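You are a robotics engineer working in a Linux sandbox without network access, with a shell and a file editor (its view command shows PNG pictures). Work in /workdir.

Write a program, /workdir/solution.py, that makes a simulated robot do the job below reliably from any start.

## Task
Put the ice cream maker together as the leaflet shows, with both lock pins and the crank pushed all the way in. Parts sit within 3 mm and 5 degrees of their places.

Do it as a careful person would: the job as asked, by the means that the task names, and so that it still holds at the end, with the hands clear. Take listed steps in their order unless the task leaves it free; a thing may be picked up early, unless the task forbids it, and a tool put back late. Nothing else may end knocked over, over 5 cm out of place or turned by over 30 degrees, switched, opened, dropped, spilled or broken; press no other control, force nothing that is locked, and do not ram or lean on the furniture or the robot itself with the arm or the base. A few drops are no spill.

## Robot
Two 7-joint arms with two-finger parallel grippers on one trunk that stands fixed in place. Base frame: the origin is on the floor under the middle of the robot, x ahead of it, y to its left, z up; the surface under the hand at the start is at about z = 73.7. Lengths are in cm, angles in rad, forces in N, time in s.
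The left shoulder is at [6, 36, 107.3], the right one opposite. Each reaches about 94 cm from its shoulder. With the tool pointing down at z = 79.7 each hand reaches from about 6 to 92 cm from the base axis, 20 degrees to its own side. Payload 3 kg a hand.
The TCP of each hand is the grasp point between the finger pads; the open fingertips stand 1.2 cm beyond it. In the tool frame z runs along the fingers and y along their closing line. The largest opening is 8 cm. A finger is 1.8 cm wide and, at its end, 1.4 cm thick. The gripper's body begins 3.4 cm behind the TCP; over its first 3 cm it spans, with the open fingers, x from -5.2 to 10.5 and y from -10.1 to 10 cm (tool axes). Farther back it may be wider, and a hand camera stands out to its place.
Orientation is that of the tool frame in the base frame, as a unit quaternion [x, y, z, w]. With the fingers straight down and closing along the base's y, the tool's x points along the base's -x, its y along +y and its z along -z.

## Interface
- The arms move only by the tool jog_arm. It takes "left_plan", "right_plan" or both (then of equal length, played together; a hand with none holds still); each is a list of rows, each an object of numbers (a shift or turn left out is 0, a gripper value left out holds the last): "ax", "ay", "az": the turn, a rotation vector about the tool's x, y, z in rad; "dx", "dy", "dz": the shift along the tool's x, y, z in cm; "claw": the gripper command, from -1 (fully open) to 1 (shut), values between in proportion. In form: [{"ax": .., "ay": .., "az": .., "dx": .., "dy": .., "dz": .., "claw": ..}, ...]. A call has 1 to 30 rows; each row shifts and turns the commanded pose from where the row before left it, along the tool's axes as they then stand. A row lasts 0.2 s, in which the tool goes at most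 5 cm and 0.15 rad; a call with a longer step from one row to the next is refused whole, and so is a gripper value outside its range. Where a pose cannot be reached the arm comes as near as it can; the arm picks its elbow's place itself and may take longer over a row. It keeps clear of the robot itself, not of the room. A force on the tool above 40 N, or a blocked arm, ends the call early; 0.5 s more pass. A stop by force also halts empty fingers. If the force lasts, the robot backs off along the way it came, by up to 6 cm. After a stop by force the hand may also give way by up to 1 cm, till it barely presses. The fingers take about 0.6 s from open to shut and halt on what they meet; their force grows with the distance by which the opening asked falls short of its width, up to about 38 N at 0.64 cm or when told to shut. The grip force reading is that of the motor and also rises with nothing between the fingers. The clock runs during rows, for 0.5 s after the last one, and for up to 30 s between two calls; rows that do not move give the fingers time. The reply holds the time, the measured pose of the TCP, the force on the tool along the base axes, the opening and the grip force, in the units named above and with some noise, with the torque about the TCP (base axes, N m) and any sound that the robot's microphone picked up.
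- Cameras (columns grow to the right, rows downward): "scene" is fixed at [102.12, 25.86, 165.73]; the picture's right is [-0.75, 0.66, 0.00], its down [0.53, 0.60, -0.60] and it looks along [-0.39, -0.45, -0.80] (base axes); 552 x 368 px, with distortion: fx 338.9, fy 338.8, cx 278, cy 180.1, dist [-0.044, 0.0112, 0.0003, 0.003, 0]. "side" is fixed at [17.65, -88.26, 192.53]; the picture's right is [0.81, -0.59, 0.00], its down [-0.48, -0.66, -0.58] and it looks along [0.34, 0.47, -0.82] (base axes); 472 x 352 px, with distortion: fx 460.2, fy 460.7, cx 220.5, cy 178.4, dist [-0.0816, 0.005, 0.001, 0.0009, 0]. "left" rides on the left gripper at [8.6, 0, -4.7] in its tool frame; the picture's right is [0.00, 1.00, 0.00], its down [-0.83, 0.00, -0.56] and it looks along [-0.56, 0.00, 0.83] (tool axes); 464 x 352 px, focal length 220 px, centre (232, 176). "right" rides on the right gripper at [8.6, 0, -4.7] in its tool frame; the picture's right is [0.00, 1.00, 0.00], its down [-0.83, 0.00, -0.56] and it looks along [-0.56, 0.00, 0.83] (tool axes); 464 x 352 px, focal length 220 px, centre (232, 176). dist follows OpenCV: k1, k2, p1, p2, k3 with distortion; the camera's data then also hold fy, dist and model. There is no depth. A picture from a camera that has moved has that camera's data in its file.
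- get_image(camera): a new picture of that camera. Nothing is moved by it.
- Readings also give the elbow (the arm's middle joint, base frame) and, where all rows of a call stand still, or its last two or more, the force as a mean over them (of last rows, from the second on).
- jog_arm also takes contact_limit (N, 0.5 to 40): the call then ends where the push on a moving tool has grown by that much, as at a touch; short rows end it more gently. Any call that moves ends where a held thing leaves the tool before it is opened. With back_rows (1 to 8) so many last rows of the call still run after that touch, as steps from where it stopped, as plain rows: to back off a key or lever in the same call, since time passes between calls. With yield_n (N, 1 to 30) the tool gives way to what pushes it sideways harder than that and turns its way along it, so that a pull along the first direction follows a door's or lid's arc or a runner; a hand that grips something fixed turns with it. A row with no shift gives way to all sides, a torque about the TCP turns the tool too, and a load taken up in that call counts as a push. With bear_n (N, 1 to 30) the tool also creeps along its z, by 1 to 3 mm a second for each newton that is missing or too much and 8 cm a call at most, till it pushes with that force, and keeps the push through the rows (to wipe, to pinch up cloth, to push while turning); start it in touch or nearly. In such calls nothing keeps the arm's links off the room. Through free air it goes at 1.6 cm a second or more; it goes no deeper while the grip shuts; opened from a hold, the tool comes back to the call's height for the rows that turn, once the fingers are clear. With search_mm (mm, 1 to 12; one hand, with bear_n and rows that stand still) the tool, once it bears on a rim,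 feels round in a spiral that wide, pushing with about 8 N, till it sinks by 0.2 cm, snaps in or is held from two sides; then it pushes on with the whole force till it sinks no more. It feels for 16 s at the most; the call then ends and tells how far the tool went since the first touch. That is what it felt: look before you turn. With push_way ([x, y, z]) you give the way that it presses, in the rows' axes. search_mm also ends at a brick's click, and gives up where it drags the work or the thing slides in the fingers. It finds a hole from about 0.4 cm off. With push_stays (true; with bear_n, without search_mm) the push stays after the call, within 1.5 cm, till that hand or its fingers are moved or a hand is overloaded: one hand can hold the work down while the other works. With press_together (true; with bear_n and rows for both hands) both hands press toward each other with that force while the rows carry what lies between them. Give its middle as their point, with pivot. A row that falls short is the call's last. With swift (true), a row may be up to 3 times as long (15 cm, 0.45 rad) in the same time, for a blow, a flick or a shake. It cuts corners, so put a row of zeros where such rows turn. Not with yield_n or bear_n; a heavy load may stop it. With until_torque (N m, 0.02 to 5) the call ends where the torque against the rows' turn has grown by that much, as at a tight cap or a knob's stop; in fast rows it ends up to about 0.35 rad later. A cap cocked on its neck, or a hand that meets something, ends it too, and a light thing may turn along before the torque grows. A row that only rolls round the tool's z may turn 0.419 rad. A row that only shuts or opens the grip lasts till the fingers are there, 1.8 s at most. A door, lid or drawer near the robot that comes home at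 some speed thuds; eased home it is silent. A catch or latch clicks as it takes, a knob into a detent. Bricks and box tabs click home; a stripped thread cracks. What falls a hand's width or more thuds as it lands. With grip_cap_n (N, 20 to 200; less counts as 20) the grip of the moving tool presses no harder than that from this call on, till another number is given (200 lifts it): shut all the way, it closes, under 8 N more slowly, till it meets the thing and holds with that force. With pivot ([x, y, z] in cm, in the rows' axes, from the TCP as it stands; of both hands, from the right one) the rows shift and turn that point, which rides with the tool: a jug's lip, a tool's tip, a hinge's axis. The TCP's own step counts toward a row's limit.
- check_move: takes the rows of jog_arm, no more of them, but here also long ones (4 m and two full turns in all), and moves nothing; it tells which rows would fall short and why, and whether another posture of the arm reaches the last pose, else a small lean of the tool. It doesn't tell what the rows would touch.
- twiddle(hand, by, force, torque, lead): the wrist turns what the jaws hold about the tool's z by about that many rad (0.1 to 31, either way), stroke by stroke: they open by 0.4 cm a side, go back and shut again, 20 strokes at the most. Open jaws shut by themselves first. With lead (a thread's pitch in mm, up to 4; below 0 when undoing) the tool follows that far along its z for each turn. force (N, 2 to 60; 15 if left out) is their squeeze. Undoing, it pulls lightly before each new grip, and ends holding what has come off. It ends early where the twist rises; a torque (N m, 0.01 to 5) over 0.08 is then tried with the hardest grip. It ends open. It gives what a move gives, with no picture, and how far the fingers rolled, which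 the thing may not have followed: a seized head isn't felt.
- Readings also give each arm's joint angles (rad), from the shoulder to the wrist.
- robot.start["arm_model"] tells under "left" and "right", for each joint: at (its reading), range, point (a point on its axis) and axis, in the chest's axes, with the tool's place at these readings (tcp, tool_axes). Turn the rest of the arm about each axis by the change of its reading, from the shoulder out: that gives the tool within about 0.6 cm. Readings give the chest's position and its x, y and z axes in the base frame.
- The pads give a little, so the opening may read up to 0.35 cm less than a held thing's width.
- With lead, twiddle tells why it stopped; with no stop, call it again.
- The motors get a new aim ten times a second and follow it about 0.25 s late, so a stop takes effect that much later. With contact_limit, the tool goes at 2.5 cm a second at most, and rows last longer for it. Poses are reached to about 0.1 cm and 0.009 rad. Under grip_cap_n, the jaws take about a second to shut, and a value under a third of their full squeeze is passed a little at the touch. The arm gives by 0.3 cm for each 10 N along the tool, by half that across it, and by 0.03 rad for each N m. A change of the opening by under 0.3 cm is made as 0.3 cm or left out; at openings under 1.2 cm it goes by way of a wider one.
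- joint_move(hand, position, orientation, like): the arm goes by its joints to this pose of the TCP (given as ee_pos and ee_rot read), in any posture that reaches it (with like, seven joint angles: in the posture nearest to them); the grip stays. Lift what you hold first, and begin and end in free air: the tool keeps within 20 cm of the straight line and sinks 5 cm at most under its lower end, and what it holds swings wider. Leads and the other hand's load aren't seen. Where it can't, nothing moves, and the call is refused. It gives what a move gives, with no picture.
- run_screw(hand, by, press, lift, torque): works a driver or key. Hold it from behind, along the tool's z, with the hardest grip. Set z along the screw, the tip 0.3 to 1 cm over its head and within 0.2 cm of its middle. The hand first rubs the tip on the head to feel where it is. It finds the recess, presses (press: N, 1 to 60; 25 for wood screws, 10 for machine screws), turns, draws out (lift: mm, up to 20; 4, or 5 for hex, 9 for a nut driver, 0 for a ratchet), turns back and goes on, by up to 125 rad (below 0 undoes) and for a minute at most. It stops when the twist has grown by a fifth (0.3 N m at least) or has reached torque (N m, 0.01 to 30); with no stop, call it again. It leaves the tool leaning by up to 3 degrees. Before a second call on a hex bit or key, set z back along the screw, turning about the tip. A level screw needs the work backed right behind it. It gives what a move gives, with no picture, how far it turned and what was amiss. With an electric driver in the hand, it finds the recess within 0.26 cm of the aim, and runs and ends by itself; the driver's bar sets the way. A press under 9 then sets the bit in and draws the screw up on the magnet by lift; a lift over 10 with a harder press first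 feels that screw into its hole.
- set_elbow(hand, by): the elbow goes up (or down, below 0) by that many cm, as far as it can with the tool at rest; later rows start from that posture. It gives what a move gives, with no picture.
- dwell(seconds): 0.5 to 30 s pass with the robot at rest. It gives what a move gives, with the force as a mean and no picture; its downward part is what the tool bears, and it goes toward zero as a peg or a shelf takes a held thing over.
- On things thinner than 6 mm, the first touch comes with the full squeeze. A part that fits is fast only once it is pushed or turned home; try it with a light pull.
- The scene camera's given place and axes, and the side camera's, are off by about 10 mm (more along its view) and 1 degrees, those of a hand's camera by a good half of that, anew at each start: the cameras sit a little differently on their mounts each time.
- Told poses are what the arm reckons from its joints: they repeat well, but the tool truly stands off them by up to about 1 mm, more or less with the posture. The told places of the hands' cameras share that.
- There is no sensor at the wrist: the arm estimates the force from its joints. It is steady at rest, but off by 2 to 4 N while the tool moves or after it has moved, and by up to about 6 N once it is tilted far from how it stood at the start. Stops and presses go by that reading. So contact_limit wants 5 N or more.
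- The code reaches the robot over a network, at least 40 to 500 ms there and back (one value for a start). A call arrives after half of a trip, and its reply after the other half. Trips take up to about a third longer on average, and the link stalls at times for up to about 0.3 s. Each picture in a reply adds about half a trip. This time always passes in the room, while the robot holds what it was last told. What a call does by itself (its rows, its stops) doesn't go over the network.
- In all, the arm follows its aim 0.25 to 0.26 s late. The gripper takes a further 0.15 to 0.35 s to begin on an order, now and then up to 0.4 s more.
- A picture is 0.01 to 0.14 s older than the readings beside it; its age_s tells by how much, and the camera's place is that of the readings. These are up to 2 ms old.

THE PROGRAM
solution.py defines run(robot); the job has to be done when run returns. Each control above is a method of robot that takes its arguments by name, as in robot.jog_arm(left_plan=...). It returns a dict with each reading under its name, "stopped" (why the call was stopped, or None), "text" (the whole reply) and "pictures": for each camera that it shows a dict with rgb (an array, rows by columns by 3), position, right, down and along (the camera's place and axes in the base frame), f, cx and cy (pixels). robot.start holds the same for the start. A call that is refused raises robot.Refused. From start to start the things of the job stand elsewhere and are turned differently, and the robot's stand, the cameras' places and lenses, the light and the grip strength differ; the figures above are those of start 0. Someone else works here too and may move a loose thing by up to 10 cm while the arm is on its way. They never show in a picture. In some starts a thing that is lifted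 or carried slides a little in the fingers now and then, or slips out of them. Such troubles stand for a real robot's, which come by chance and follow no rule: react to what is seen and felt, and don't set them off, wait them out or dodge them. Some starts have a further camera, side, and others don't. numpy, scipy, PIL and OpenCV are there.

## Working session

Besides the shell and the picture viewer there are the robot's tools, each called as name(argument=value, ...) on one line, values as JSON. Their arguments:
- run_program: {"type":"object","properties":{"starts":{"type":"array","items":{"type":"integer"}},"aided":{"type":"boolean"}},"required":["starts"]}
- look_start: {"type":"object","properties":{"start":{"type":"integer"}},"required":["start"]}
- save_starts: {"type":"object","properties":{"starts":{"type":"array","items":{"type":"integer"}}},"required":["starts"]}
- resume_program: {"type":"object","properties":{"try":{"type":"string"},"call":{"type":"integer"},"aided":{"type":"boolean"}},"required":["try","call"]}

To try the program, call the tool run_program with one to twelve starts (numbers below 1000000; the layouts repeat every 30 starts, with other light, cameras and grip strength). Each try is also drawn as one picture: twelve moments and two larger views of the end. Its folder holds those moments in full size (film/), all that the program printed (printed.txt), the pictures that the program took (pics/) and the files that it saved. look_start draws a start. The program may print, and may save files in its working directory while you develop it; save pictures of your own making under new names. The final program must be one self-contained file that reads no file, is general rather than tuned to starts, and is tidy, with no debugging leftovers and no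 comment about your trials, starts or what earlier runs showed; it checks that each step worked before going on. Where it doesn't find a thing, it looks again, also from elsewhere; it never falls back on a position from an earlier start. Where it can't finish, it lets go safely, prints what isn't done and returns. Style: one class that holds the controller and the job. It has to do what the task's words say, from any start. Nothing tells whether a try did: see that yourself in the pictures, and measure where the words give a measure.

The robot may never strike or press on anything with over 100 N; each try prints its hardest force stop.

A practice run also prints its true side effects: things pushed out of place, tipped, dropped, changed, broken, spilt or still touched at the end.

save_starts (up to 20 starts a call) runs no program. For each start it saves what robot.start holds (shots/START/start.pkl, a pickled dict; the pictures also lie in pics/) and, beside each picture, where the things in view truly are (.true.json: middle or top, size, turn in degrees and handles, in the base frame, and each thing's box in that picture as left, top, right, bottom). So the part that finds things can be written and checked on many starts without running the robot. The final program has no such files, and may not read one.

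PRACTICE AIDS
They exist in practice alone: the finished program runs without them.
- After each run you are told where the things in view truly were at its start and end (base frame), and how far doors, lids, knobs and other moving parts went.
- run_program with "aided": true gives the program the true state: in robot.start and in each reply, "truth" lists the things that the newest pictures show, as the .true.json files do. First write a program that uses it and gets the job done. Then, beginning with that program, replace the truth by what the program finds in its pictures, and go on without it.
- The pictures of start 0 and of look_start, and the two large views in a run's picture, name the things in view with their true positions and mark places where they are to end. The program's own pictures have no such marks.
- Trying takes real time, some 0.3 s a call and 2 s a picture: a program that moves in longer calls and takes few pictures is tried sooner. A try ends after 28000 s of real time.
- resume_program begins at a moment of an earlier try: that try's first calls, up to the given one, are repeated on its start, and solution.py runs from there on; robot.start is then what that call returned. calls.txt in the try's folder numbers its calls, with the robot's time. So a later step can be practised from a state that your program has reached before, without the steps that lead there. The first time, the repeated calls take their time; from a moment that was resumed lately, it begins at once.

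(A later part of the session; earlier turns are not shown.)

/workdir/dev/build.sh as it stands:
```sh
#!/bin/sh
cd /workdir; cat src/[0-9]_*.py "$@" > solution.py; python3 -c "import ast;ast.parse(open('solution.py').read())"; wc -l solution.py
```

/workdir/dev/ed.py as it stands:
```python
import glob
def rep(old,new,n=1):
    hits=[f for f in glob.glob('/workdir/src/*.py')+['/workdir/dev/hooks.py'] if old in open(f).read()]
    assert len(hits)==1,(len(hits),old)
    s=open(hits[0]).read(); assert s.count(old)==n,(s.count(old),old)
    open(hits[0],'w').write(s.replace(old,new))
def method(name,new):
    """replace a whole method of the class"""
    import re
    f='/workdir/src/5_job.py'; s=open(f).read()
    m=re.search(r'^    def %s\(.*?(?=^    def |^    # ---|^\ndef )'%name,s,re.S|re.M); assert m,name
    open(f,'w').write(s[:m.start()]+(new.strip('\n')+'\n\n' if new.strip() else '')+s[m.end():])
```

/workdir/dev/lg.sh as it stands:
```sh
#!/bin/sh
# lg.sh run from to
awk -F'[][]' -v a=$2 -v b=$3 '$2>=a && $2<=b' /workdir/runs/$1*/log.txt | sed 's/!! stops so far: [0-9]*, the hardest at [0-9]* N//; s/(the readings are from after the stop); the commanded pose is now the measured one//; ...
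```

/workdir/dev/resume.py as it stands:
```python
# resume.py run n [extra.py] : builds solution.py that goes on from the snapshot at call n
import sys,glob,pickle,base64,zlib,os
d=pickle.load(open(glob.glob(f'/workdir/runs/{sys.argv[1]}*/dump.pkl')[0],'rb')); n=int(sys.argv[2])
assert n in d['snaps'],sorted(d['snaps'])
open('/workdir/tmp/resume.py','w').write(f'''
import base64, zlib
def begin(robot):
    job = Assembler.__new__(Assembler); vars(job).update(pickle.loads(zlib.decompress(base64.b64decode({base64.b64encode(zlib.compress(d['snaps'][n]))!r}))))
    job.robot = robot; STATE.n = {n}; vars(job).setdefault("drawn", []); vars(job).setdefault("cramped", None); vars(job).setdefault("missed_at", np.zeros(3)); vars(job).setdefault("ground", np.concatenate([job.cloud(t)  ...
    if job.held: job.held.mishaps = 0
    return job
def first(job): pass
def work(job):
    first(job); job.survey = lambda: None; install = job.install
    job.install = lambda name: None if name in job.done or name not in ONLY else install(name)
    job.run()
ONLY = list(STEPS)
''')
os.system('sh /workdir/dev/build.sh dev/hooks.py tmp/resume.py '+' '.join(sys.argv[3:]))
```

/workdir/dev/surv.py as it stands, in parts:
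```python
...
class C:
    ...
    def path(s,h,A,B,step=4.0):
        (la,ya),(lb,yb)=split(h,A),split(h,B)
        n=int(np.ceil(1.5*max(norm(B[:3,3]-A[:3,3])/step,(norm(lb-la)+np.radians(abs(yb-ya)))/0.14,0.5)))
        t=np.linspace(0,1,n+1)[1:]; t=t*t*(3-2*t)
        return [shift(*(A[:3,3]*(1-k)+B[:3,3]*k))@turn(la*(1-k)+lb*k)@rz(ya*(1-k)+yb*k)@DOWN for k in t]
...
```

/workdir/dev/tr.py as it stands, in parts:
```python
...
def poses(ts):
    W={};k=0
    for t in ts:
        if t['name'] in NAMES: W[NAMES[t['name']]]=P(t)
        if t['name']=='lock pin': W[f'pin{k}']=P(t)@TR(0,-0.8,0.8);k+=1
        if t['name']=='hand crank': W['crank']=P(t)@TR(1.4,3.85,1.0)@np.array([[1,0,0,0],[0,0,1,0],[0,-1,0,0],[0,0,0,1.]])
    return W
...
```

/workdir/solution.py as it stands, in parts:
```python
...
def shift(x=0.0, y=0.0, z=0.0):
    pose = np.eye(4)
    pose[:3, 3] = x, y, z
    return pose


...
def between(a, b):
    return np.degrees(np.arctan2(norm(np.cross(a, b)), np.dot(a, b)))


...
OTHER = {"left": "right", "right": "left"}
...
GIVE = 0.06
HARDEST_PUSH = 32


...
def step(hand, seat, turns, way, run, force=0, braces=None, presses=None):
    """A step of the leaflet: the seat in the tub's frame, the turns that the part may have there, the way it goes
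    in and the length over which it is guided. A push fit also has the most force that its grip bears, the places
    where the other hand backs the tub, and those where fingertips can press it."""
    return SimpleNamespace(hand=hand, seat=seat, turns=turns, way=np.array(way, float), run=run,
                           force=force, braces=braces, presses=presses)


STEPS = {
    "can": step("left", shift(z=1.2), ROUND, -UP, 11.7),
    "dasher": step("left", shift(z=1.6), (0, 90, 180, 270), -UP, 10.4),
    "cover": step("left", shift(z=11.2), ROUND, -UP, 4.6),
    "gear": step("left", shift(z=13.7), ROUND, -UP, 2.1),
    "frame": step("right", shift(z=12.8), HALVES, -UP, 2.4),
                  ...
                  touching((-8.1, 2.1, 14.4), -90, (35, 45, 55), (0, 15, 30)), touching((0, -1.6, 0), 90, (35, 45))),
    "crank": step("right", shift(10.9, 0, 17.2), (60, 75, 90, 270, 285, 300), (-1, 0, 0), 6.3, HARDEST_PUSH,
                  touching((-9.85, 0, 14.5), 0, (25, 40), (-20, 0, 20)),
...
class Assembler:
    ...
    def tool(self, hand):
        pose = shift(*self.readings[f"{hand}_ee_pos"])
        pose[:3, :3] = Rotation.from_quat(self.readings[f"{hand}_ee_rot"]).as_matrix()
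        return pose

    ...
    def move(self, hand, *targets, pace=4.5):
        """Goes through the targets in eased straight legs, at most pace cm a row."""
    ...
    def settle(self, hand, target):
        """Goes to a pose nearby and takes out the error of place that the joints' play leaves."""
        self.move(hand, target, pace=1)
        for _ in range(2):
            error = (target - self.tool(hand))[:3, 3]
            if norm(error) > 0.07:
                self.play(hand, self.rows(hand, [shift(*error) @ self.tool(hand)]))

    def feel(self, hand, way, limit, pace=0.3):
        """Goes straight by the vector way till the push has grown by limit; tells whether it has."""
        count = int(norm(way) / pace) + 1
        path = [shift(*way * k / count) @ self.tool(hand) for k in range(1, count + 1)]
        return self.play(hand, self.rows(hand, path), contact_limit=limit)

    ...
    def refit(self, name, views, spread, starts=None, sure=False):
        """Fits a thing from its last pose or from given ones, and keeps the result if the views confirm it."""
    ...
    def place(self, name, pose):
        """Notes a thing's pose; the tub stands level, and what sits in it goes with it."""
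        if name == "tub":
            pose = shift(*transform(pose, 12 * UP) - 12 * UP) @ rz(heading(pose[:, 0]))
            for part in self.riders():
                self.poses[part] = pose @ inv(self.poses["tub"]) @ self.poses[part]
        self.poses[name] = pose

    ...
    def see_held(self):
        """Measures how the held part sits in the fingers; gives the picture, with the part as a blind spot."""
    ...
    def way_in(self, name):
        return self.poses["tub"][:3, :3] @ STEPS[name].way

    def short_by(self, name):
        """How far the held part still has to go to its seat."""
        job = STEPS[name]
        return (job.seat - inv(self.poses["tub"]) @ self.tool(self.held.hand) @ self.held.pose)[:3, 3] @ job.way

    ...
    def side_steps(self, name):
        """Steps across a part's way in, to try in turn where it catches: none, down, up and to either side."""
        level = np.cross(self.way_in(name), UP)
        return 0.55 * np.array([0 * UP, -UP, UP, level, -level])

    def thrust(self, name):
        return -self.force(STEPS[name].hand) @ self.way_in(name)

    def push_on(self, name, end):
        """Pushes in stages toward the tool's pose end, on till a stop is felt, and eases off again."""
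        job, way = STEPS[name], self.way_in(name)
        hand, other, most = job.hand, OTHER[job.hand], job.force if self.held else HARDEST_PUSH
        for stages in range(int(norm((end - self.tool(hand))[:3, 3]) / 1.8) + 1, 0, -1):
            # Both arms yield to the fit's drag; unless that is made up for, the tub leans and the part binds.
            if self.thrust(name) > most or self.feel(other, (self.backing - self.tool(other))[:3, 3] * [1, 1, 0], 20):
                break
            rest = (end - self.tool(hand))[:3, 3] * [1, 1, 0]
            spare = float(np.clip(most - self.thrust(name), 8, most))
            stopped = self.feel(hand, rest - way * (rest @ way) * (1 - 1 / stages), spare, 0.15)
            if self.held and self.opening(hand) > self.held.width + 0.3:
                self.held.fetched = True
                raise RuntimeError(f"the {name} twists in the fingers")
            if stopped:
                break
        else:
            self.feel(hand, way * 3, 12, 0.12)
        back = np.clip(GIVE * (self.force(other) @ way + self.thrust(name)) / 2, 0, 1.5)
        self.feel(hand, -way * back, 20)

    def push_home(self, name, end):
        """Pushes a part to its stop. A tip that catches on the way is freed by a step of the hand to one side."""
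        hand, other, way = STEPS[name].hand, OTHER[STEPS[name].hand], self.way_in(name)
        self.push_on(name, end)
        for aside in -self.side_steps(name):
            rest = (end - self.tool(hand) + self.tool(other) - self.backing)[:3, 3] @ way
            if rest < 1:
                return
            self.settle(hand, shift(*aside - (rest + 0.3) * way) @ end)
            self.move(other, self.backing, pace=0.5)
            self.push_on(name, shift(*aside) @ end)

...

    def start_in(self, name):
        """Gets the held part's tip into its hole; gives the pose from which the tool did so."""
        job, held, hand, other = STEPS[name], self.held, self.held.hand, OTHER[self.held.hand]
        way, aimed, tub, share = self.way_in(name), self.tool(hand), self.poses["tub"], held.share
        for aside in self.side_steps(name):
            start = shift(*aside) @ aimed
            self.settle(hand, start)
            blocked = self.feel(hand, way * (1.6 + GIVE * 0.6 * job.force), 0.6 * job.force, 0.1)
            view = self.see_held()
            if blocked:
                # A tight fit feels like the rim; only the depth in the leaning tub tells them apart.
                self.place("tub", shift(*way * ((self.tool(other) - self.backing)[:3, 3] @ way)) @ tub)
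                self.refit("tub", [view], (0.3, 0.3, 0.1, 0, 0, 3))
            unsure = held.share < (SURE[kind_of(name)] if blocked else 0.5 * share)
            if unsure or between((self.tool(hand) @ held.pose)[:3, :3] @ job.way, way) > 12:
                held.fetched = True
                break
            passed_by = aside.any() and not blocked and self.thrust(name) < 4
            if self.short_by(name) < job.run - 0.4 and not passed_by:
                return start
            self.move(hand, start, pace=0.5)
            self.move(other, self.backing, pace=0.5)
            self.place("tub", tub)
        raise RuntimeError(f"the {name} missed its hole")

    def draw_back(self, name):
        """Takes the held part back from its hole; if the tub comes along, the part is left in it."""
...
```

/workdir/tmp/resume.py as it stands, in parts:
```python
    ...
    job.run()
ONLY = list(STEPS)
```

```bash
cd /workdir; grep -n 'refit ok pin' runs/046_start405/log.txt runs/044_start362/log.txt | cut -c1-110; cd dev; cat show.py; python3 show.py 3 046_start405:323 044_start362:269 045_start375:246 042_start310:295 046_start405:323:raw
```

```text
runs/046_start405/log.txt:28:[32]   refit ok pin n=6 v=14 share 0.46 moved 0.22 err [-0.03  0.02 -0.07] yaw -0
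runs/046_start405/log.txt:29:[32]   refit ok pin n=2 v=14 share 0.45 moved 0.22 err [-0.06  0.01 -0.05] yaw -0
runs/046_start405/log.txt:318:[311]   refit ok pin n=1 v=2 share 0.46 moved 0.06 err [-0.    0.08 -0.1 ] yaw 1
runs/046_start405/log.txt:322:[315]   refit ok pin n=1 v=1 share 0.47 moved 0.03 err [-0.    0.05 -0.1 ] yaw 1
runs/046_start405/log.txt:324:[317]   refit ok pin n=1 v=1 share 0.52 moved 0.07 err [ 0.05 -0.   -0.1 ] yaw 0
runs/046_start405/log.txt:365:[357]   refit ok pin n=7 v=2 share 0.65 moved 0.58 err [-0.04  0.01 -0.13] yaw 0
runs/046_start405/log.txt:370:[361]   refit ok pin n=1 v=2 share 0.52 moved 0.06 err [-0.07 -0.05 -0.09] yaw -
runs/046_start405/log.txt:374:[365]   refit ok pin n=1 v=1 share 0.49 moved 0.02 err [-0.05 -0.04 -0.09] yaw -
runs/046_start405/log.txt:376:[367]   refit ok pin n=1 v=1 share 0.55 moved 0.06 err [-0.05 -0.1  -0.09] yaw -
runs/046_start405/log.txt:419:[409]   refit ok pin n=7 v=2 share 0.58 moved 0.58 err [ 0.02 -0.04 -0.09] yaw 0
runs/044_start362/log.txt:28:[32]   refit ok pin n=6 v=14 share 0.43 moved 0.22 err [ 0.   -0.02 -0.04] yaw 0.
runs/044_start362/log.txt:29:[32]   refit ok pin n=3 v=14 share 0.37 moved 0.27 err [ 0.1   0.34 -0.04] yaw 11
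runs/044_start362/log.txt:266:[256]   refit ok pin n=1 v=2 share 0.44 moved 0.03 err [-0.02 -0.01 -0.02] yaw 0
runs/044_start362/log.txt:270:[260]   refit ok pin n=1 v=1 share 0.48 moved 0.03 err [ 0.01 -0.01 -0.03] yaw 0
runs/044_start362/log.txt:272:[262]   refit ok pin n=1 v=1 share 0.53 moved 0.08 err [ 0.08 -0.05 -0.02] yaw 0
runs/044_start362/log.txt:312:[301]   refit ok pin n=7 v=2 share 0.60 moved 0.07 err [ 0.05 -0.04 -0.08] yaw 2
runs/044_start362/log.txt:317:[305]   refit ok pin n=1 v=2 share 0.37 moved 0.02 err [ 0.1   0.33 -0.03] yaw 1
runs/044_start362/log.txt:321:[309]   refit ok pin n=1 v=1 share 0.38 moved 0.05 err [ 0.09  0.27 -0.03] yaw 1
runs/044_start362/log.txt:323:[311]   refit ok pin n=1 v=1 share 0.39 moved 0.09 err [ 0.11  0.34 -0.03] yaw 8
runs/044_start362/log.txt:365:[352]   refit ok pin n=7 v=2 share 0.57 moved 0.51 err [ 0.08 -0.04 -0.04] yaw -
# show.py run:n[:kind] ...  overlay of the best fit at call n (last view)
from lib import *
ims=[];ds={}
for a in sys.argv[2:]:
    r,n,*k=a.split(':'); d=ds.get(r) or ds.setdefault(r,load(r))
    fs=[f for f in d.fits if f['n']==int(n) and (not k or f['kind']==k[0])]
    if k and k[0]=='raw':
        v=view_at(d,int(n)); im=cv2.copyMakeBorder(np.ascontiguousarray(v.rgb[:,2:462,::-1]),0,108,0,0,0); cv2.putText(im,v.name,(3,14),0,0.45,(0,255,255),1); ims.append(im); continue
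    f=max(fs,key=lambda f:f['out'][1]); v=d.views[f['views'][int(k[1]) if len(k)>1 else -1]]
    ims.append(overlay(v,[(f['kind'],f['out'][0])],blind=screens_of(f),margin=25))
sheet(ims,int(sys.argv[1]))
```

View /workdir/tmp/a.png

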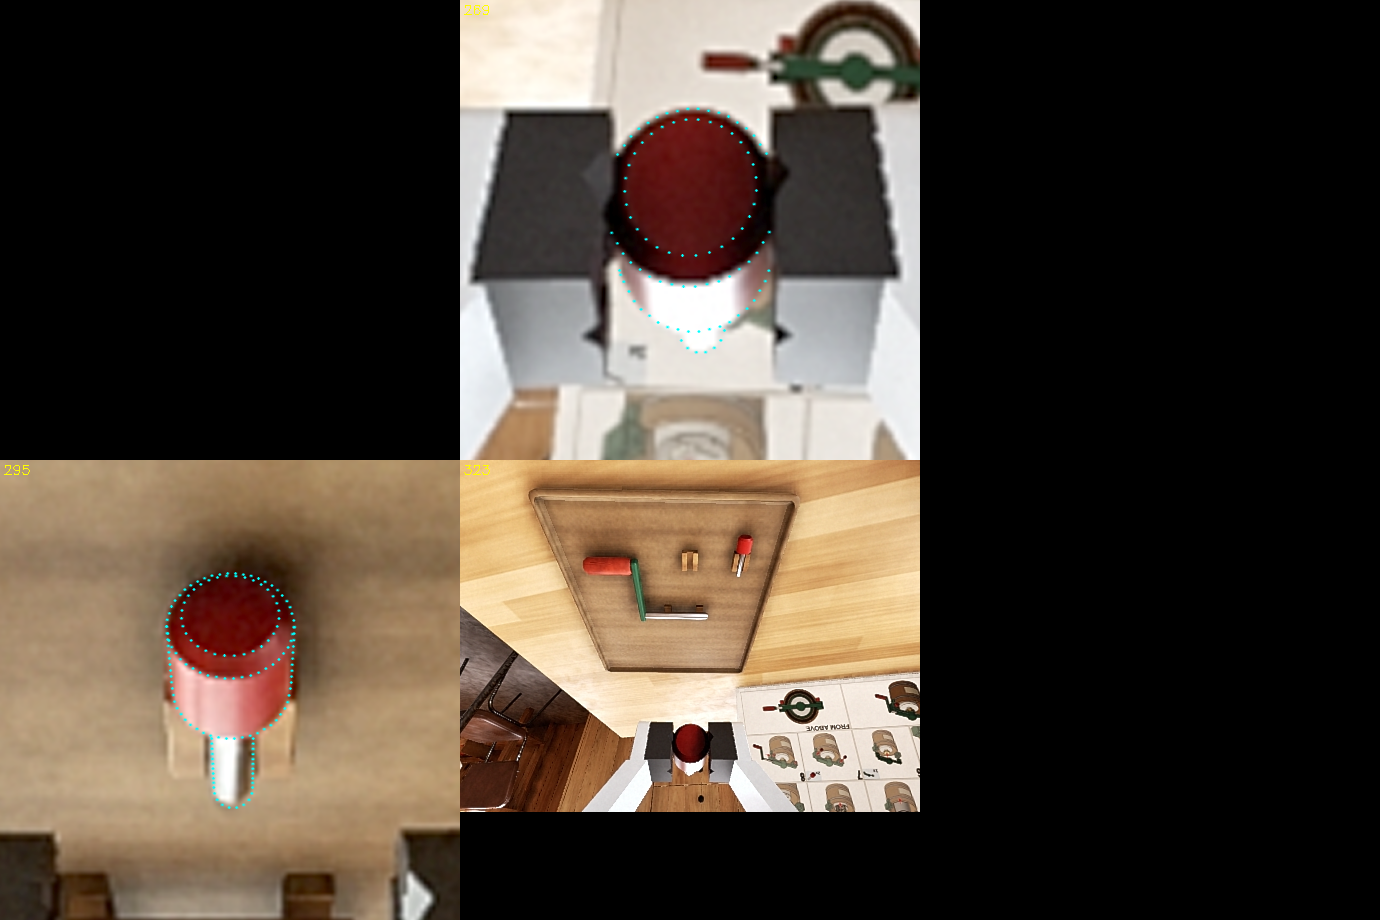

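```bash
cd /workdir; cat > tmp/e.py <<'EOF'
import sys; sys.path.insert(0,'dev')
from ed import *
method('start_in','''    def start_in(self, name):
        """Gets the held part's tip into its hole; gives the pose from which the tool did so."""
        job, held, hand, other = STEPS[name], self.held, self.held.hand, OTHER[self.held.hand]
        way, aimed, tub, share = self.way_in(name), self.tool(hand), self.poses["tub"], held.share
        for aside in self.side_steps(name):
            start = shift(*aside) @ aimed
            self.settle(hand, start)
            blocked = self.feel(hand, way * (1.6 + GIVE * job.force), job.force, 0.1)
            view = self.see_held()
            if blocked:
                # The crank's fit can feel like the rim; only the depth in the leaning tub tells them apart.
                self.place("tub", shift(*way * ((self.tool(other) - self.backing)[:3, 3] @ way)) @ tub)
                self.refit("tub", [view], (0.3, 0.3, 0.1, 0, 0, 3))
            askew = between((self.tool(hand) @ held.pose)[:3, :3] @ job.way, way) > 12 or held.share < 0.5 * share
            # A pin is seen end on, so it may have tipped in the fingers without that showing.
            if askew or (blocked and name != "crank"):
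                held.fetched = True
                break
            passed_by = aside.any() and not blocked and self.thrust(name) < 4
            if self.short_by(name) < job.run - 0.4 and not passed_by:
                return start
            self.move(hand, start, pace=0.5)
            self.move(other, self.backing, pace=0.5)
            self.place("tub", tub)
        raise RuntimeError(f"the {name} missed its hole")
''')
rep('''        job, way = STEPS[name], self.way_in(name)
        hand, other, most = job.hand, OTHER[job.hand], job.force if self.held else HARDEST_PUSH
''','''        hand, other, way = STEPS[name].hand, OTHER[STEPS[name].hand], self.way_in(name)
''')
rep('def push_on(self, name, end):','def push_on(self, name, end, most=32):')
rep('HARDEST_PUSH = 32\n','')
rep('6.3, HARDEST_PUSH,','6.3, 19,')
rep('''A push fit also has the most force that its grip bears, the places
    where''','''A push fit also has the force with which its hole is tried, the places
    where''')
EOF
python3 tmp/e.py; awk 'length>120' src/*.py; python3 dev/resume.py 042_start310 303; sed -i 's/^ONLY = list(STEPS)/ONLY = ["pin 1"]/' solution.py
```

```text
1721 solution.py
```

resume_program(try="042_start310", call=303, aided=true)

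```text
start 310: the program ran to its end; ended at 826 s after 106 calls; force stops 0; side effects: none; picture: runs/064_start310/film.png
truly, at the start (base frame, cm): ice cream tub middle [79.3, 14.1, 82.2], turned 26.0 degrees; cream can middle [66.7, 47.6, 80.6], turned 8.0 degrees; dasher middle [67.7, 37.6, 82.3], turned -84.0 degrees; can cover middle [81.3, 48.9, 76.5], turned 142.0 degrees; drive gear middle [82.1, 39.2, 75.8], turned -84.0 degrees; gear frame middle [83.6, -18.9, 78.1], turned 108.0 degrees; lock pin middle [63.6, -12.9, 76.0], turned -78.0 degrees; lock pin middle [64.8, -18.8, 76.0], turned -78.0 degrees; hand crank middle [70.5, -22.5, 76.2], turned -78.0 degrees; gear tray middle [73.8, -19.5, 75.4], turned -78.0 degrees
truly, at the end (base frame, cm): ice cream tub middle [64.4, 8.5, 82.2], turned -31.0 degrees; cream can middle [64.5, 8.5, 81.2], turned 37.0 degrees; dasher middle [64.5, 8.5, 83.3], turned -121.0 degrees; can cover middle [64.5, 8.5, 87.1], turned 111.0 degrees; drive gear middle [64.5, 8.5, 88.9], turned -145.0 degrees; gear frame middle [64.4, 8.5, 90.3], turned -31.0 degrees; lock pin middle [63.6, -12.8, 76.0], turned -78.0 degrees; lock pin middle [70.8, 3.5, 88.6], turned -32.0 degrees; hand crank middle [70.5, -22.4, 76.2], turned -78.0 degrees
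[326] pin 1: the pin 1 missed its hole
END can [0.1 0.1 -1. ] 0; das [0.1 0.1 1.1] 0; cov [0.1 0.1 4.9] 0; gea [0.1 0.1 6.7] 0; fra [0. 0. 8.1] 0; pin [10.3 -18.7 -6.2] 11; pin [8.1 -1.  6.4] 4; cra [21.1 -23.3 -6. ] 0
cpu 16 pics 23 done 6 MB 306
```

```bash
cd /workdir; sh dev/lg.sh 064_start310 313 480 200 | grep -v 'look_at\|park\|>settle\|>brace\|take_hold\|recover\|refit ok'
```

```text
[314] . r push_in>aim>travel>move 25 t 634.5 [69.34 -4.94 92.59] F [ 0. -1. 1.] w 1.46 33.7 j 0.6 
[315] held pin n=10 v=1 share 0.29 moved 0.02 err [-0.04 -0.4 0.68] yaw -2.7 tilt 15.3/15 inhand [-1.14 -0.02 1.23] short 4.65 askew 1
[316] . r push_in>aim>move 3 t 636.2 [62.97 -0.62 94.52] F [ 1. -1. 0.] w 1.46 34.0 j 0.7 
[317] held pin n=10 v=1 share 0.22 moved 0.15 err [0.16 0.1 0.18] yaw -2.1 tilt 15.0/15 inhand [-1.08 -0.01 1.14] short 4.91 askew 1
[318] . r push_in>aim>move 5 t 639.0 [66.7 -2.01 89.43] F [-0. -1. 0.] w 1.46 34.1 j 0.6 
[319] held pin n=10 v=1 share 0.26 moved 0.07 err [ 0.06 -0.15 0.43] yaw -2.6 tilt 15.0/14 inhand [-1.02 -0.04 1.23] short 3.93 askew 1
[323] . r push_in>start_in>feel 30 t 647.3 [67.76 -1.12 89.46] F [-0. -2. 0.] w 1.46 34.3 j 0.6 {'cl': 22} Fo [2. 4. 0.] [72.97, 7.22, 89.57] !! stopped in row 21 (right hand): the force on the tool c
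[324] held pin n=10 v=1 share 0.23 moved 0.06 err [-0.06 -0.28 0.54] yaw -2.4 tilt 15.2/15 inhand [-1.03 0.02 1.2 ] short 2.58 askew 1
[325] . r push_in>draw_back>move 5 t 649.7 [66.89 -2.42 89.45] F [0. 0. 0.] w 1.46 34.0 j 0.6 Fo [2. 4. 0.] [72.97, 7.21, 89.57] 
[326] held pin n=10 v=1 share 0.26 moved 0.14 err [-0.05 -0.26 0.47] yaw -2.4 tilt 15.2/15 inhand [-1.03 0. 1.17] short 4.70 askew 3
[326] PRINT pin 1: the pin 1 missed its hole
[336] ATTEMPT pin 1 t=677.9
[336] SEAT
[337] SETDOWN
[339] . r set_down>travel>move 15 t 695.6 [ 76.83 -12.14 81.79] F [ 3. -2. 1.] w 1.46 34.3 j 0.3 
[340] held pin n=10 v=1 share 0.23 moved 0.03 err [-0.21 -0.14 0.51] yaw -2.0 tilt 0.8/16 inhand [-1.03 0. 1.14] short 7.81 askew 26
[344] . r set_down>feel 27 t 704.0 [ 76.88 -12. 77.13] F [ 2. -2. 2.] w 1.46 33.9 j 0.3 {'cl': 7} !! stopped in row 23 (right hand): the force on the tool changed by as much as was asked; the commande
[344] release short 7.66
[345] . r set_down>release>set_fingers 1 t 705.1 [ 76.88 -12. 77.12] F [ 2. -2. 2.] w 2.45 0.0 j 0.3 
[346] . r set_down>release>move 4 t 706.7 [ 75.93 -12.58 80.96] F [ 0. -3. 0.] w 2.45 0.0 j 0.3 
[354] ATTEMPT pin 1 t=725.3
[359] grip pin 1 right [ 0. -1.5 0.62] lean [ 6. -9. 0.] roll -32 strain 0.1
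[368] . r pick>move 5 t 749.8 [ 76.79 -12.07 79.58] F [-0. -2. -0.] w 1.48 34.0 j 0.5 
[369] . r pick>move 8 t 752.1 [ 76.75 -12.04 97.49] F [ 2. -2. -2.] w 1.48 34.2 j 0.7 
[370] held pin n=10 v=1 share 0.42 moved 0.02 err [ 0.03 0.06 -0.06] yaw 0.2 tilt 0.1/11 inhand [-1.37 -0.02 0.92] short 7.58 askew 27
[370] SEAT
[382] . r push_in>aim>travel>move 22 t 774.7 [70.21 -4.75 92.28] F [ 2. -0. 1.] w 1.48 33.9 j 0.8 
[383] held pin n=10 v=1 share 0.47 moved 0.18 err [-0.01 0.06 -0.04] yaw 0.1 tilt 15.0/4 inhand [-1.36 -0.01 0.91] short 4.65 askew 0
[384] . r push_in>aim>move 3 t 776.4 [63.6 -0.69 94.15] F [ 1. -1. 1.] w 1.48 33.8 j 0.9 
[385] held pin n=10 v=1 share 0.40 moved 0.16 err [-0.01 -0.02 -0.04] yaw 0.2 tilt 15.1/4 inhand [-1.34 -0.02 0.88] short 4.84 askew 0
[386] . r push_in>aim>move 5 t 779.0 [67.37 -2.01 89.18] F [ 4. -3. -1.] w 1.48 34.4 j 0.8 
[387] held pin n=10 v=1 share 0.43 moved 0.02 err [-0.05 -0.01 -0.01] yaw -0.1 tilt 14.7/4 inhand [-1.32 -0.02 0.87] short 3.93 askew 0
[390] . r push_in>start_in>feel 30 t 787.9 [69.11 0.66 89.17] F [ 0. -4. 0.] w 1.48 33.2 j 0.8 {'cl': 22} Fo [2. 4. 2.] [72.95, 7.1, 89.5] 
[391] held pin n=10 v=1 share 0.39 moved 0.19 err [ 0.02 -0.01 -0.03] yaw 0.4 tilt 15.2/4 inhand [-1.33 -0.01 0.87] short 0.74 askew 0
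[392] . l push_in>push_home>push_on>feel 1 t 789.3 [72.94 7.11 89.5 ] F [2. 5. 1.] w 0.0 26.3 j 0.3 {'cl': 20} Fo [ 0. -4. -0.] [69.11, 0.66, 89.18] 
[393] . r push_in>push_home>push_on>feel 5 t 791.0 [69.49 1.29 89.21] F [-1. -8. -0.] w 1.48 34.4 j 0.8 {'cl': 28.784779781621413} Fo [2. 5. 1.] [72.95, 7.12, 89.5] 
[394] . r push_in>push_home>push_on>feel 26 t 793.6 [69.91 1.67 89.14] F [ 1. -4. 0.] w 1.48 33.5 j 0.8 {'cl': 12} Fo [3. 4. 2.] [73.17, 7.48, 89.58] !! stopped in row 9 (right hand): the force on the
[395] . r push_in>push_home>push_on>feel 1 t 794.5 [69.76 1.56 89.17] F [ 4. -3. 0.] w 1.48 33.4 j 0.8 {'cl': 20} Fo [2. 4. 2.] [73.14, 7.43, 89.54] 
[396] . l push_in>unbrace>move 4 t 796.1 [73.96 8.72 89.48] F [1. 2. 2.] w 0.0 26.9 j 0.3 Fo [ 4. -3. 0.] [69.75, 1.55, 89.17] 
[396] release short -0.35
[397] . r push_in>release>set_fingers 1 t 797.6 [69.74 1.56 89.17] F [-0. -1. 1.] w 2.48 0.0 j 0.8 Fo [1. 2. 2.] [73.94, 8.69, 89.5] 
[398] . r push_in>release>move 5 t 799.3 [69.6 -0.41 93. ] F [0. 0. 2.] w 2.48 0.0 j 0.8 Fo [1. 2. 2.] [73.94, 8.69, 89.49] 
[404] INSPECT pin 1 True [-0.03 0.05 0.37] [-0.02 0.03 0.04]
```

```bash
cd /workdir; cat > tmp/e.py <<'EOF'
import sys; sys.path.insert(0,'dev')
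from ed import *
rep('''if askew or (blocked and name != "crank"):''','''if askew or (blocked and name != "crank" and self.short_by(name) > job.run / 2):''')
EOF
python3 tmp/e.py; sh dev/build.sh dev/hooks.py
```

```text
1708 solution.py
```

run_program(starts=[420,421,422,423,424,425,426,427], aided=true)

```text
start 420: the program ran to its end; ended at 933 s after 429 calls; force stops 0; side effects: none; picture: runs/065_start420/film.png
truly, at the start (base frame, cm): ice cream tub middle [75.4, -29.1, 82.5], turned -2.0 degrees; cream can middle [75.6, 16.8, 80.9], turned 10.0 degrees; dasher middle [67.9, 4.5, 82.6], turned -121.0 degrees; can cover middle [88.8, 5.6, 76.8], turned 10.0 degrees; drive gear middle [80.3, -3.0, 76.1], turned -121.0 degrees; gear frame middle [70.5, -55.3, 78.4], turned -88.0 degrees; lock pin middle [53.1, -47.4, 76.3], turned -88.0 degrees; lock pin middle [53.3, -53.4, 76.3], turned -88.0 degrees; hand crank middle [58.3, -58.0, 76.5], turned -88.0 degrees; gear tray middle [62.1, -55.6, 75.7], turned -88.0 degrees
truly, at the end (base frame, cm): ice cream tub middle [59.4, -15.0, 82.5], turned -28.0 degrees; cream can middle [59.5, -15.0, 81.5], turned 10.0 degrees; dasher middle [59.5, -15.0, 83.6], turned -118.0 degrees; can cover middle [59.5, -15.1, 87.4], turned -81.0 degrees; drive gear middle [59.4, -15.1, 89.2], turned 146.0 degrees; gear frame middle [59.4, -14.9, 90.6], turned -28.0 degrees; lock pin middle [51.7, -12.2, 88.9], turned -27.0 degrees; lock pin middle [66.1, -19.5, 88.9], turned -29.0 degrees; hand crank middle [67.7, -19.4, 88.2], turned -28.0 degrees
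END can [0.1 0. -1. ] 0; das [0.1 0. 1.1] 0; cov [0.1 -0.  4.9] 0; gea [0. -0.1 6.7] 0; fra [-0.  0.1 8.1] 0; pin [-8.1 -1.1 6.4] 26; pin [8. -0.8 6.4] 5; cra [9.4 0. 5.7] 89
cpu 144 pics 112 done 8 MB 392

start 421: the program ran to its end; ended at 921 s after 466 calls; force stops 0; side effects: none; picture: runs/065_start421/film.png
truly, at the start (base frame, cm): ice cream tub middle [81.3, 16.5, 81.8], turned -102.0 degrees; cream can middle [61.5, 46.9, 80.2], turned -76.0 degrees; dasher middle [64.1, 34.6, 81.9], turned -76.0 degrees; can cover middle [73.0, 50.0, 76.0], turned 125.0 degrees; drive gear middle [78.1, 38.2, 75.4], turned -76.0 degrees; gear frame middle [90.8, -12.4, 77.7], turned -71.0 degrees; lock pin middle [71.8, -9.9, 75.6], turned -71.0 degrees; lock pin middle [73.7, -15.6, 75.6], turned -71.0 degrees; hand crank middle [79.8, -18.6, 75.8], turned -71.0 degrees; gear tray middle [82.7, -15.2, 74.9], turned -71.0 degrees
truly, at the end (base frame, cm): ice cream tub middle [67.1, 10.8, 81.8], turned -49.0 degrees; cream can middle [67.1, 10.8, 80.8], turned -95.0 degrees; dasher middle [67.1, 10.8, 82.9], turned -49.0 degrees; can cover middle [67.2, 10.8, 86.6], turned 133.0 degrees; drive gear middle [67.1, 10.7, 88.5], turned -64.0 degrees; gear frame middle [67.1, 10.9, 89.9], turned -49.0 degrees; lock pin middle [71.7, 4.1, 88.2], turned -50.0 degrees; lock pin middle [61.1, 16.4, 88.2], turned -48.0 degrees; hand crank middle [73.2, 3.6, 87.5], turned -49.0 degrees
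END can [0. 0. -1.] 0; das [0. 0. 1.1] 0; cov [0.1 0.1 4.8] 0; gea [0.1 -0.1 6.7] 0; fra [-0.1 0.1 8.1] 0; pin [8.1 -0.9 6.4] 15; pin [-8.2 -0.9 6.4] 15; cra [9.4 -0.1 5.7] 88
cpu 159 pics 120 done 8 MB 398

start 422: the program ran to its end; ended at 806 s after 421 calls; force stops 0; side effects: none; picture: runs/065_start422/film.png
truly, at the start (base frame, cm): ice cream tub middle [76.1, -14.1, 82.5], turned -180.0 degrees; cream can middle [72.7, 19.9, 80.9], turned 171.0 degrees; dasher middle [72.0, 8.3, 82.6], turned -108.0 degrees; can cover middle [89.5, 15.3, 76.8], turned -108.0 degrees; drive gear middle [85.8, 3.9, 76.1], turned -108.0 degrees; gear frame middle [73.7, -48.9, 78.4], turned 63.0 degrees; lock pin middle [57.6, -34.0, 76.3], turned -104.0 degrees; lock pin middle [56.2, -39.8, 76.3], turned -104.0 degrees; hand crank middle [59.7, -45.6, 76.5], turned -104.0 degrees; gear tray middle [64.0, -44.3, 75.7], turned -104.0 degrees
truly, at the end (base frame, cm): ice cream tub middle [63.4, -6.9, 82.5], turned -34.0 degrees; cream can middle [63.5, -6.8, 81.5], turned -160.0 degrees; dasher middle [63.5, -6.8, 83.6], turned -125.0 degrees; can cover middle [63.5, -6.9, 87.4], turned 127.0 degrees; drive gear middle [63.4, -6.9, 89.2], turned -53.0 degrees; gear frame middle [63.5, -6.9, 90.6], turned -34.0 degrees; lock pin middle [69.6, -12.2, 88.9], turned -35.0 degrees; lock pin middle [56.3, -3.1, 88.9], turned -33.0 degrees; hand crank middle [71.3, -12.3, 88.2], turned -34.0 degrees
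END can [0.  0.1 -1. ] 0; das [0. 0.1 1.1] 0; cov [0.1 0.1 4.9] 0; gea [0. -0.  6.7] 0; fra [0.1 0.1 8.1] 0; pin [8.1 -0.9 6.4] 17; pin [-8. -0.8 6.4] 12; cra [9.6 -0.1 5.7] 90
cpu 138 pics 106 done 8 MB 393

start 423: the program ran to its end; ended at 1500 s after 679 calls; force stops 0; side effects: icecream pin1 on the floor; picture: runs/065_start423/film.png
truly, at the start (base frame, cm): ice cream tub middle [79.1, -10.1, 82.1], turned 63.0 degrees; cream can middle [77.7, 28.5, 80.5], turned -97.0 degrees; dasher middle [75.6, 16.2, 82.2], turned -97.0 degrees; can cover middle [88.2, 25.0, 76.4], turned 173.0 degrees; drive gear middle [90.0, 14.4, 75.7], turned -97.0 degrees; gear frame middle [76.6, -48.8, 77.8], turned 94.0 degrees; lock pin middle [64.4, -27.2, 75.9], turned -104.0 degrees; lock pin middle [63.0, -33.0, 75.9], turned -104.0 degrees; hand crank middle [66.5, -38.9, 76.1], turned -104.0 degrees; gear tray middle [70.8, -37.5, 75.3], turned -104.0 degrees
truly, at the end (base frame, cm): ice cream tub middle [73.3, -13.8, 82.1], turned -50.0 degrees; cream can middle [73.3, -13.8, 81.1], turned -118.0 degrees; dasher middle [73.3, -13.8, 83.2], turned -140.0 degrees; can cover middle [73.3, -13.8, 87.0], turned 34.0 degrees; drive gear middle [73.3, -13.9, 88.8], turned -87.0 degrees; gear frame middle [73.3, -13.8, 90.2], turned -50.0 degrees; lock pin middle [77.7, -20.6, 88.5], turned -52.0 degrees; lock pin middle [9.2, 41.2, 1.3], turned 63.0 degrees; hand crank middle [66.5, -38.9, 76.1], turned -104.0 degrees
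[113] dasher: the dasher slipped out of the fingers
[375] pin 2: the pin 2 slipped out of the fingers
[426] pin 2: the pin 2 is nowhere to be seen
[456] pin 2: the pin 2 is nowhere to be seen
[487] pin 2: the pin 2 is nowhere to be seen
[518] pin 2: the pin 2 is nowhere to be seen
[549] pin 2: the pin 2 is nowhere to be seen
[580] pin 2: the pin 2 is nowhere to be seen
[611] pin 2: the pin 2 is nowhere to be seen
[642] pin 2: the pin 2 is nowhere to be seen
[673] pin 2: the pin 2 is nowhere to be seen
[673] Stopped: the pin 2 could not be fitted. Not done: pin 2, crank
END can [0. 0. -1.] 0; das [0. 0. 1.1] 0; cov [0. 0. 4.9] 0; gea [0.1 -0.1 6.7] 0; fra [0. 0. 8.1] 0; pin [8. -1.  6.4] 17; pin [-83.3 -13.8 -80.8] 35; cra [14.9 -21.3 -6. ] 0
cpu 135 pics 216 done 6 MB 391

start 424: the program ran to its end; ended at 940 s after 425 calls; force stops 0; side effects: none; picture: runs/065_start424/film.png
truly, at the start (base frame, cm): ice cream tub middle [81.5, 12.7, 80.7], turned -9.0 degrees; cream can middle [70.2, 49.3, 79.1], turned 122.0 degrees; dasher middle [70.0, 38.2, 80.8], turned -106.0 degrees; can cover middle [82.8, 46.7, 74.9], turned 65.0 degrees; drive gear middle [84.0, 34.2, 74.3], turned -106.0 degrees; gear frame middle [86.0, -21.6, 76.6], turned -116.0 degrees; lock pin middle [69.1, -7.7, 74.5], turned -97.0 degrees; lock pin middle [68.4, -13.6, 74.5], turned -97.0 degrees; hand crank middle [72.7, -19.0, 74.7], turned -97.0 degrees; gear tray middle [76.8, -17.1, 73.8], turned -97.0 degrees; can tray middle [79.0, 42.4, 74.5], turned -106.0 degrees
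truly, at the end (base frame, cm): ice cream tub middle [66.5, 13.5, 80.7], turned -43.0 degrees; cream can middle [66.5, 13.5, 79.7], turned 137.0 degrees; dasher middle [66.5, 13.5, 81.8], turned -131.0 degrees; can cover middle [66.4, 13.5, 85.5], turned 26.0 degrees; drive gear middle [66.5, 13.4, 87.4], turned -180.0 degrees; gear frame middle [66.4, 13.6, 88.8], turned -42.0 degrees; lock pin middle [71.8, 7.5, 87.1], turned -42.0 degrees; lock pin middle [59.8, 18.4, 87.0], turned -43.0 degrees; hand crank middle [73.4, 7.1, 86.3], turned -42.0 degrees
[39] can: the tub is no longer where it was
END can [-0. 0. -1.] 0; das [-0.  0.  1.1] 0; cov [-0.1 -0.1 4.8] 0; gea [0.1 -0.1 6.7] 0; fra [-0.1 0.  8.1] 0; pin [8. -0.8 6.4] 17; pin [-8.2 -1.  6.3] 29; cra [9.4 0. 5.6] 89
cpu 173 pics 114 done 8 MB 396

start 425: the program ran to its end; ended at 863 s after 450 calls; force stops 0; side effects: none; picture: runs/065_start425/film.png
truly, at the start (base frame, cm): ice cream tub middle [70.5, 29.1, 82.3], turned -88.0 degrees; cream can middle [47.6, 65.5, 80.7], turned -23.0 degrees; dasher middle [53.3, 52.9, 82.4], turned -77.0 degrees; can cover middle [64.0, 68.2, 76.6], turned 102.0 degrees; drive gear middle [67.4, 56.1, 75.9], turned -77.0 degrees; gear frame middle [82.8, 0.9, 78.2], turned -85.0 degrees; lock pin middle [64.9, 7.7, 76.1], turned -85.0 degrees; lock pin middle [65.5, 1.8, 76.1], turned -85.0 degrees; hand crank middle [70.7, -2.6, 76.3], turned -85.0 degrees; can tray middle [59.2, 60.9, 76.1], turned -77.0 degrees; gear tray middle [74.3, 0.1, 75.5], turned -85.0 degrees
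truly, at the end (base frame, cm): ice cream tub middle [57.8, 27.5, 82.3], turned -52.0 degrees; cream can middle [57.8, 27.6, 81.3], turned -73.0 degrees; dasher middle [57.7, 27.5, 83.4], turned -141.0 degrees; can cover middle [57.7, 27.6, 87.2], turned 139.0 degrees; drive gear middle [57.8, 27.5, 89.0], turned -39.0 degrees; gear frame middle [57.8, 27.6, 90.4], turned -52.0 degrees; lock pin middle [62.1, 20.6, 88.7], turned -52.0 degrees; lock pin middle [52.0, 33.3, 88.7], turned -51.0 degrees; hand crank middle [63.7, 20.3, 88.0], turned -51.0 degrees
END can [-0.1 0.1 -1. ] 0; das [-0.1 -0.1 1.1] 0; cov [-0.1 -0.  4.9] 0; gea [0. 0. 6.7] 0; fra [-0.1 0.1 8.1] 0; pin [8.1 -0.9 6.4] 15; pin [-8.1 -1.  6.4] 2; cra [9.3 0.2 5.7] 92
cpu 150 pics 116 done 8 MB 391

start 426: the program ran to its end; ended at 781 s after 417 calls; force stops 0; side effects: none; picture: runs/065_start426/film.png
truly, at the start (base frame, cm): ice cream tub middle [76.8, 13.8, 82.0], turned -116.0 degrees; cream can middle [63.6, 43.9, 80.4], turned 123.0 degrees; dasher middle [67.2, 34.9, 82.1], turned -70.0 degrees; can cover middle [72.9, 51.7, 76.2], turned -77.0 degrees; drive gear middle [80.8, 39.9, 75.6], turned -70.0 degrees; gear frame middle [83.5, -23.2, 77.9], turned 71.0 degrees; lock pin middle [66.7, -11.1, 75.8], turned -92.0 degrees; lock pin middle [66.4, -17.1, 75.8], turned -92.0 degrees; hand crank middle [71.1, -22.1, 76.0], turned -92.0 degrees; can tray middle [72.0, 43.6, 75.8], turned -70.0 degrees; gear tray middle [75.0, -19.9, 75.1], turned -92.0 degrees
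truly, at the end (base frame, cm): ice cream tub middle [63.2, 10.2, 82.0], turned -51.0 degrees; cream can middle [63.2, 10.1, 81.0], turned 137.0 degrees; dasher middle [63.2, 10.2, 83.1], turned -50.0 degrees; can cover middle [63.3, 10.2, 86.8], turned -65.0 degrees; drive gear middle [63.3, 10.1, 88.7], turned -87.0 degrees; gear frame middle [63.2, 10.3, 90.1], turned -51.0 degrees; lock pin middle [57.3, 15.9, 88.4], turned -50.0 degrees; lock pin middle [67.6, 3.4, 88.4], turned -52.0 degrees; hand crank middle [69.1, 2.9, 87.7], turned -51.0 degrees
END can [0.1 -0.1 -1. ] 0; das [0. 0. 1.1] 0; cov [0.1 0.1 4.8] 0; gea [0.1 0. 6.7] 0; fra [-0.1 0.1 8.1] 0; pin [-8.1 -1.  6.4] 14; pin [8.1 -0.9 6.4] 15; cra [9.4 -0.  5.7] 89
cpu 144 pics 108 done 8 MB 393

start 427: the program ran to its end; ended at 899 s after 445 calls; force stops 0; side effects: none; picture: runs/065_start427/film.png
truly, at the start (base frame, cm): ice cream tub middle [79.8, 14.0, 82.6], turned -42.0 degrees; cream can middle [65.2, 48.8, 81.0], turned 55.0 degrees; dasher middle [68.9, 35.9, 82.7], turned -82.0 degrees; can cover middle [83.5, 49.4, 76.8], turned -46.0 degrees; drive gear middle [83.2, 37.9, 76.2], turned -82.0 degrees; gear frame middle [81.5, -18.9, 78.5], turned -61.0 degrees; lock pin middle [63.6, -10.7, 76.4], turned -82.0 degrees; lock pin middle [64.4, -16.7, 76.4], turned -82.0 degrees; hand crank middle [69.9, -20.7, 76.6], turned -82.0 degrees; gear tray middle [73.4, -17.9, 75.7], turned -82.0 degrees
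truly, at the end (base frame, cm): ice cream tub middle [63.6, 11.4, 82.6], turned -37.0 degrees; cream can middle [63.5, 11.4, 81.6], turned 51.0 degrees; dasher middle [63.6, 11.4, 83.7], turned -128.0 degrees; can cover middle [63.6, 11.4, 87.4], turned -143.0 degrees; drive gear middle [63.6, 11.3, 89.3], turned -109.0 degrees; gear frame middle [63.6, 11.5, 90.7], turned -37.0 degrees; lock pin middle [69.4, 5.9, 89.0], turned -38.0 degrees; lock pin middle [56.6, 15.7, 89.0], turned -37.0 degrees; hand crank middle [71.2, 5.8, 88.3], turned -37.0 degrees
[75] can: the can slipped out of the fingers
[348] crank: the crank slipped out of the fingers
END can [-0.1 -0.1 -1. ] 0; das [-0.  0.  1.1] 0; cov [-0.  0.  4.8] 0; gea [0.1 -0.1 6.7] 0; fra [-0.1 0.1 8.1] 0; pin [7.9 -0.9 6.4] 17; pin [-8.2 -0.8 6.4] 2; cra [9.4 0.1 5.7] 91
cpu 156 pics 118 done 8 MB 397
```

```bash
cd /workdir; sh dev/lg.sh 065_start423 352 402 200 | grep -v '>settle\|refit ok'
```

```text
[352] . l push_in>brace>travel>move 30 t 747.5 [ 63.96 8.84 100.18] F [-0. -1. 0.] w 0.0 34.0 j 0.3 
[353] . l push_in>brace>travel>move 11 t 750.6 [67.45 4.29 92.08] F [0. 0. 1.] w 0.0 34.2 j 0.4 
[355] . l push_in>brace>move 3 t 752.6 [67.28 4.14 89.39] F [ 0. -1. 0.] w 0.0 34.0 j 0.4 
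[359] . r push_in>aim>travel>move 30 t 762.7 [58.45 -5.25 97.83] F [ 2. -2. 0.] w 1.44 44.2 j 0.7 
[360] . r push_in>aim>travel>move 2 t 764.0 [58.5 -5.28 94.56] F [ 1. -0. 1.] w 1.44 44.3 j 0.6 
[361] held pin n=10 v=1 share 0.27 moved 0.20 err [0.34 0.29 0.2 ] yaw 1.8 tilt 15.4/17 inhand [-1.52 -0.04 1.64] short 4.24 askew 2
[362] . r push_in>aim>move 3 t 766.0 [54.14 1.35 92.86] F [ 3. -1. -0.] w 1.44 44.1 j 0.6 
[363] held pin n=10 v=1 share 0.33 moved 0.11 err [0.64 0.44 0.05] yaw 3.3 tilt 14.4/17 inhand [-1.85 0.06 1.87] short 4.39 askew 1
[364] . r push_in>aim>move 4 t 768.7 [56.44 -1.9 89.83] F [1. 0. 1.] w 1.44 44.3 j 0.6 
[365] held pin n=10 v=1 share 0.41 moved 0.44 err [ 0.78 0.49 -0.21] yaw 2.7 tilt 15.4/18 inhand [-2.29 0.04 2.23] short 3.45 askew 0
[370] . r push_in>start_in>feel 30 t 780.3 [58.39 -0.52 90.05] F [-14. -8. 4.] w 1.44 44.2 j 0.6 {'cl': 22} Fo [10. 3. -1.] [66.87, 4.05, 89.52] 
[371] held pin n=10 v=1 share 0.37 moved 0.07 err [ 1.38 0.68 -0.37] yaw 2.0 tilt 15.4/17 inhand [-2.59 -0.02 2.4 ] short 0.77 askew 0
[372] . l push_in>push_home>push_on>feel 3 t 782.5 [66.85 4. 89.58] F [19. 7. -1.] w 0.0 34.1 j 0.4 {'cl': 20} Fo [-15. -10. 6.] [58.39, -0.52, 90.05] 
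[373] . r push_in>push_home>push_on>feel 8 t 784.9 [59.08 -0.2 90.05] F [-25. -12. 8.] w 1.44 43.6 j 0.6 {'cl': 14.000083866062607} Fo [20. 7. -1.] [66.85, 4.01, 89.6] 
[374] . r push_in>push_home>push_on>feel 26 t 789.7 [61.04 0.64 89.97] F [ 0. -1. 0.] w 0.0 34.1 j 0.0 {'cl': 12} Fo [ 1. -1. -1.] [66.41, 3.61, 89.38] !! heard: thud | stopped in row 16 (right hand):
[375] . r push_in>draw_back>move 21 t 794.7 [55.14 -2.73 90.03] F [ 2. -1. 0.] w 0.0 34.0 j 0.0 Fo [ 1. -2. -1.] [66.41, 3.6, 89.39] !! heard: thud
[375] PRINT pin 2: the pin 2 slipped out of the fingers
[377] . l work>recover>move 7 t 798.8 [66.41 3.63 98.64] F [ 2. -1. -0.] w 0.0 34.3 j 0.4 
[378] . r work>recover>move 6 t 800.8 [55.12 -2.75 97.38] F [ 1. 0. -2.] w 0.0 34.8 j 0.0 
[379] . l recover>park>travel>move 30 t 807.7 [ 47.46 36.54 107.91] F [ 2. -1. -0.] w 0.0 33.9 j 0.2 
[380] . l recover>park>travel>move 15 t 811.5 [ 37.96 41.98 112.5 ] F [ 0. -2. 1.] w 0.0 34.1 j 0.2 
[381] . r recover>park>travel>move 17 t 815.8 [ 37.89 -41.99 112.44] F [ 3. -1. -1.] w 0.0 33.9 j -0.3 
[382] . r locate>look_at>travel>move 17 t 820.0 [ 62.61 -5.47 103.08] F [ 2. -1. -1.] w 0.0 34.2 j -0.1 
[384] . r locate>look_at>travel>move 13 t 823.9 [ 64.36 -9.2 103.22] F [ 0. 0. -1.] w 0.0 34.2 j -0.0 
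[385] ATTEMPT pin 2 t=823.9
[385] SLIDE [67.33 -4.89] -60 -> [ 73.33 -13.89] -50 [0. 2.5 0.4 0.4 2.3 0. 0.4 0.4 0.6 0. ]
[386] . r slide_tub>park>travel>move 16 t 829.1 [ 38.23 -42.16 112.46] F [2. 1. 0.] w 0.0 33.6 j -0.2 
[388] . l arrange_tub>slide_tub>take_hold>set_fingers 1 t 831.0 [ 37.94 41.97 112.51] F [ 1. -0. 1.] w 6.05 0.2 j 0.2 
[389] . l slide_tub>take_hold>travel>move 17 t 835.3 [62.3 4.42 97.36] F [ 1. -1. 0.] w 6.05 0.0 j 0.6 
[391] . l arrange_tub>slide_tub>take_hold>move 2 t 837.4 [62.36 4.16 92.2 ] F [-0. -1. 1.] w 6.05 0.1 j 0.5 
[395] . l arrange_tub>slide_tub>take_hold>creep 15 t 844.0 [63.12 3.04 88.51] F [ 1. -1. -0.] w 6.05 0.1 j 0.5 {'cl': 7} 
[396] . l arrange_tub>slide_tub>take_hold>set_fingers 1 t 846.0 [63.11 3.04 88.52] F [ 1. -1. -0.] w 3.64 44.4 j 0.5 
[397] . l arrange_tub>slide_tub 30 t 852.8 [67.66 -6.87 88.53] F [-4. 5. 0.] w 3.64 44.1 j 0.3 
[398] . l arrange_tub>slide_tub>set_fingers 1 t 855.0 [67.62 -6.85 88.49] F [ 0. -1. 1.] w 6.05 0.1 j 0.3 
[399] . l slide_tub>locate>look_at>travel>move 9 t 857.6 [ 66.68 -1.71 104.39] F [ 2. -0. 0.] w 6.05 0.1 j 0.4 
[401] . l slide_tub>locate>look_at>travel>move 13 t 861.6 [ 59.73 -11.03 104.21] F [-1. 0. 0.] w 6.05 0.1 j 0.2 
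```

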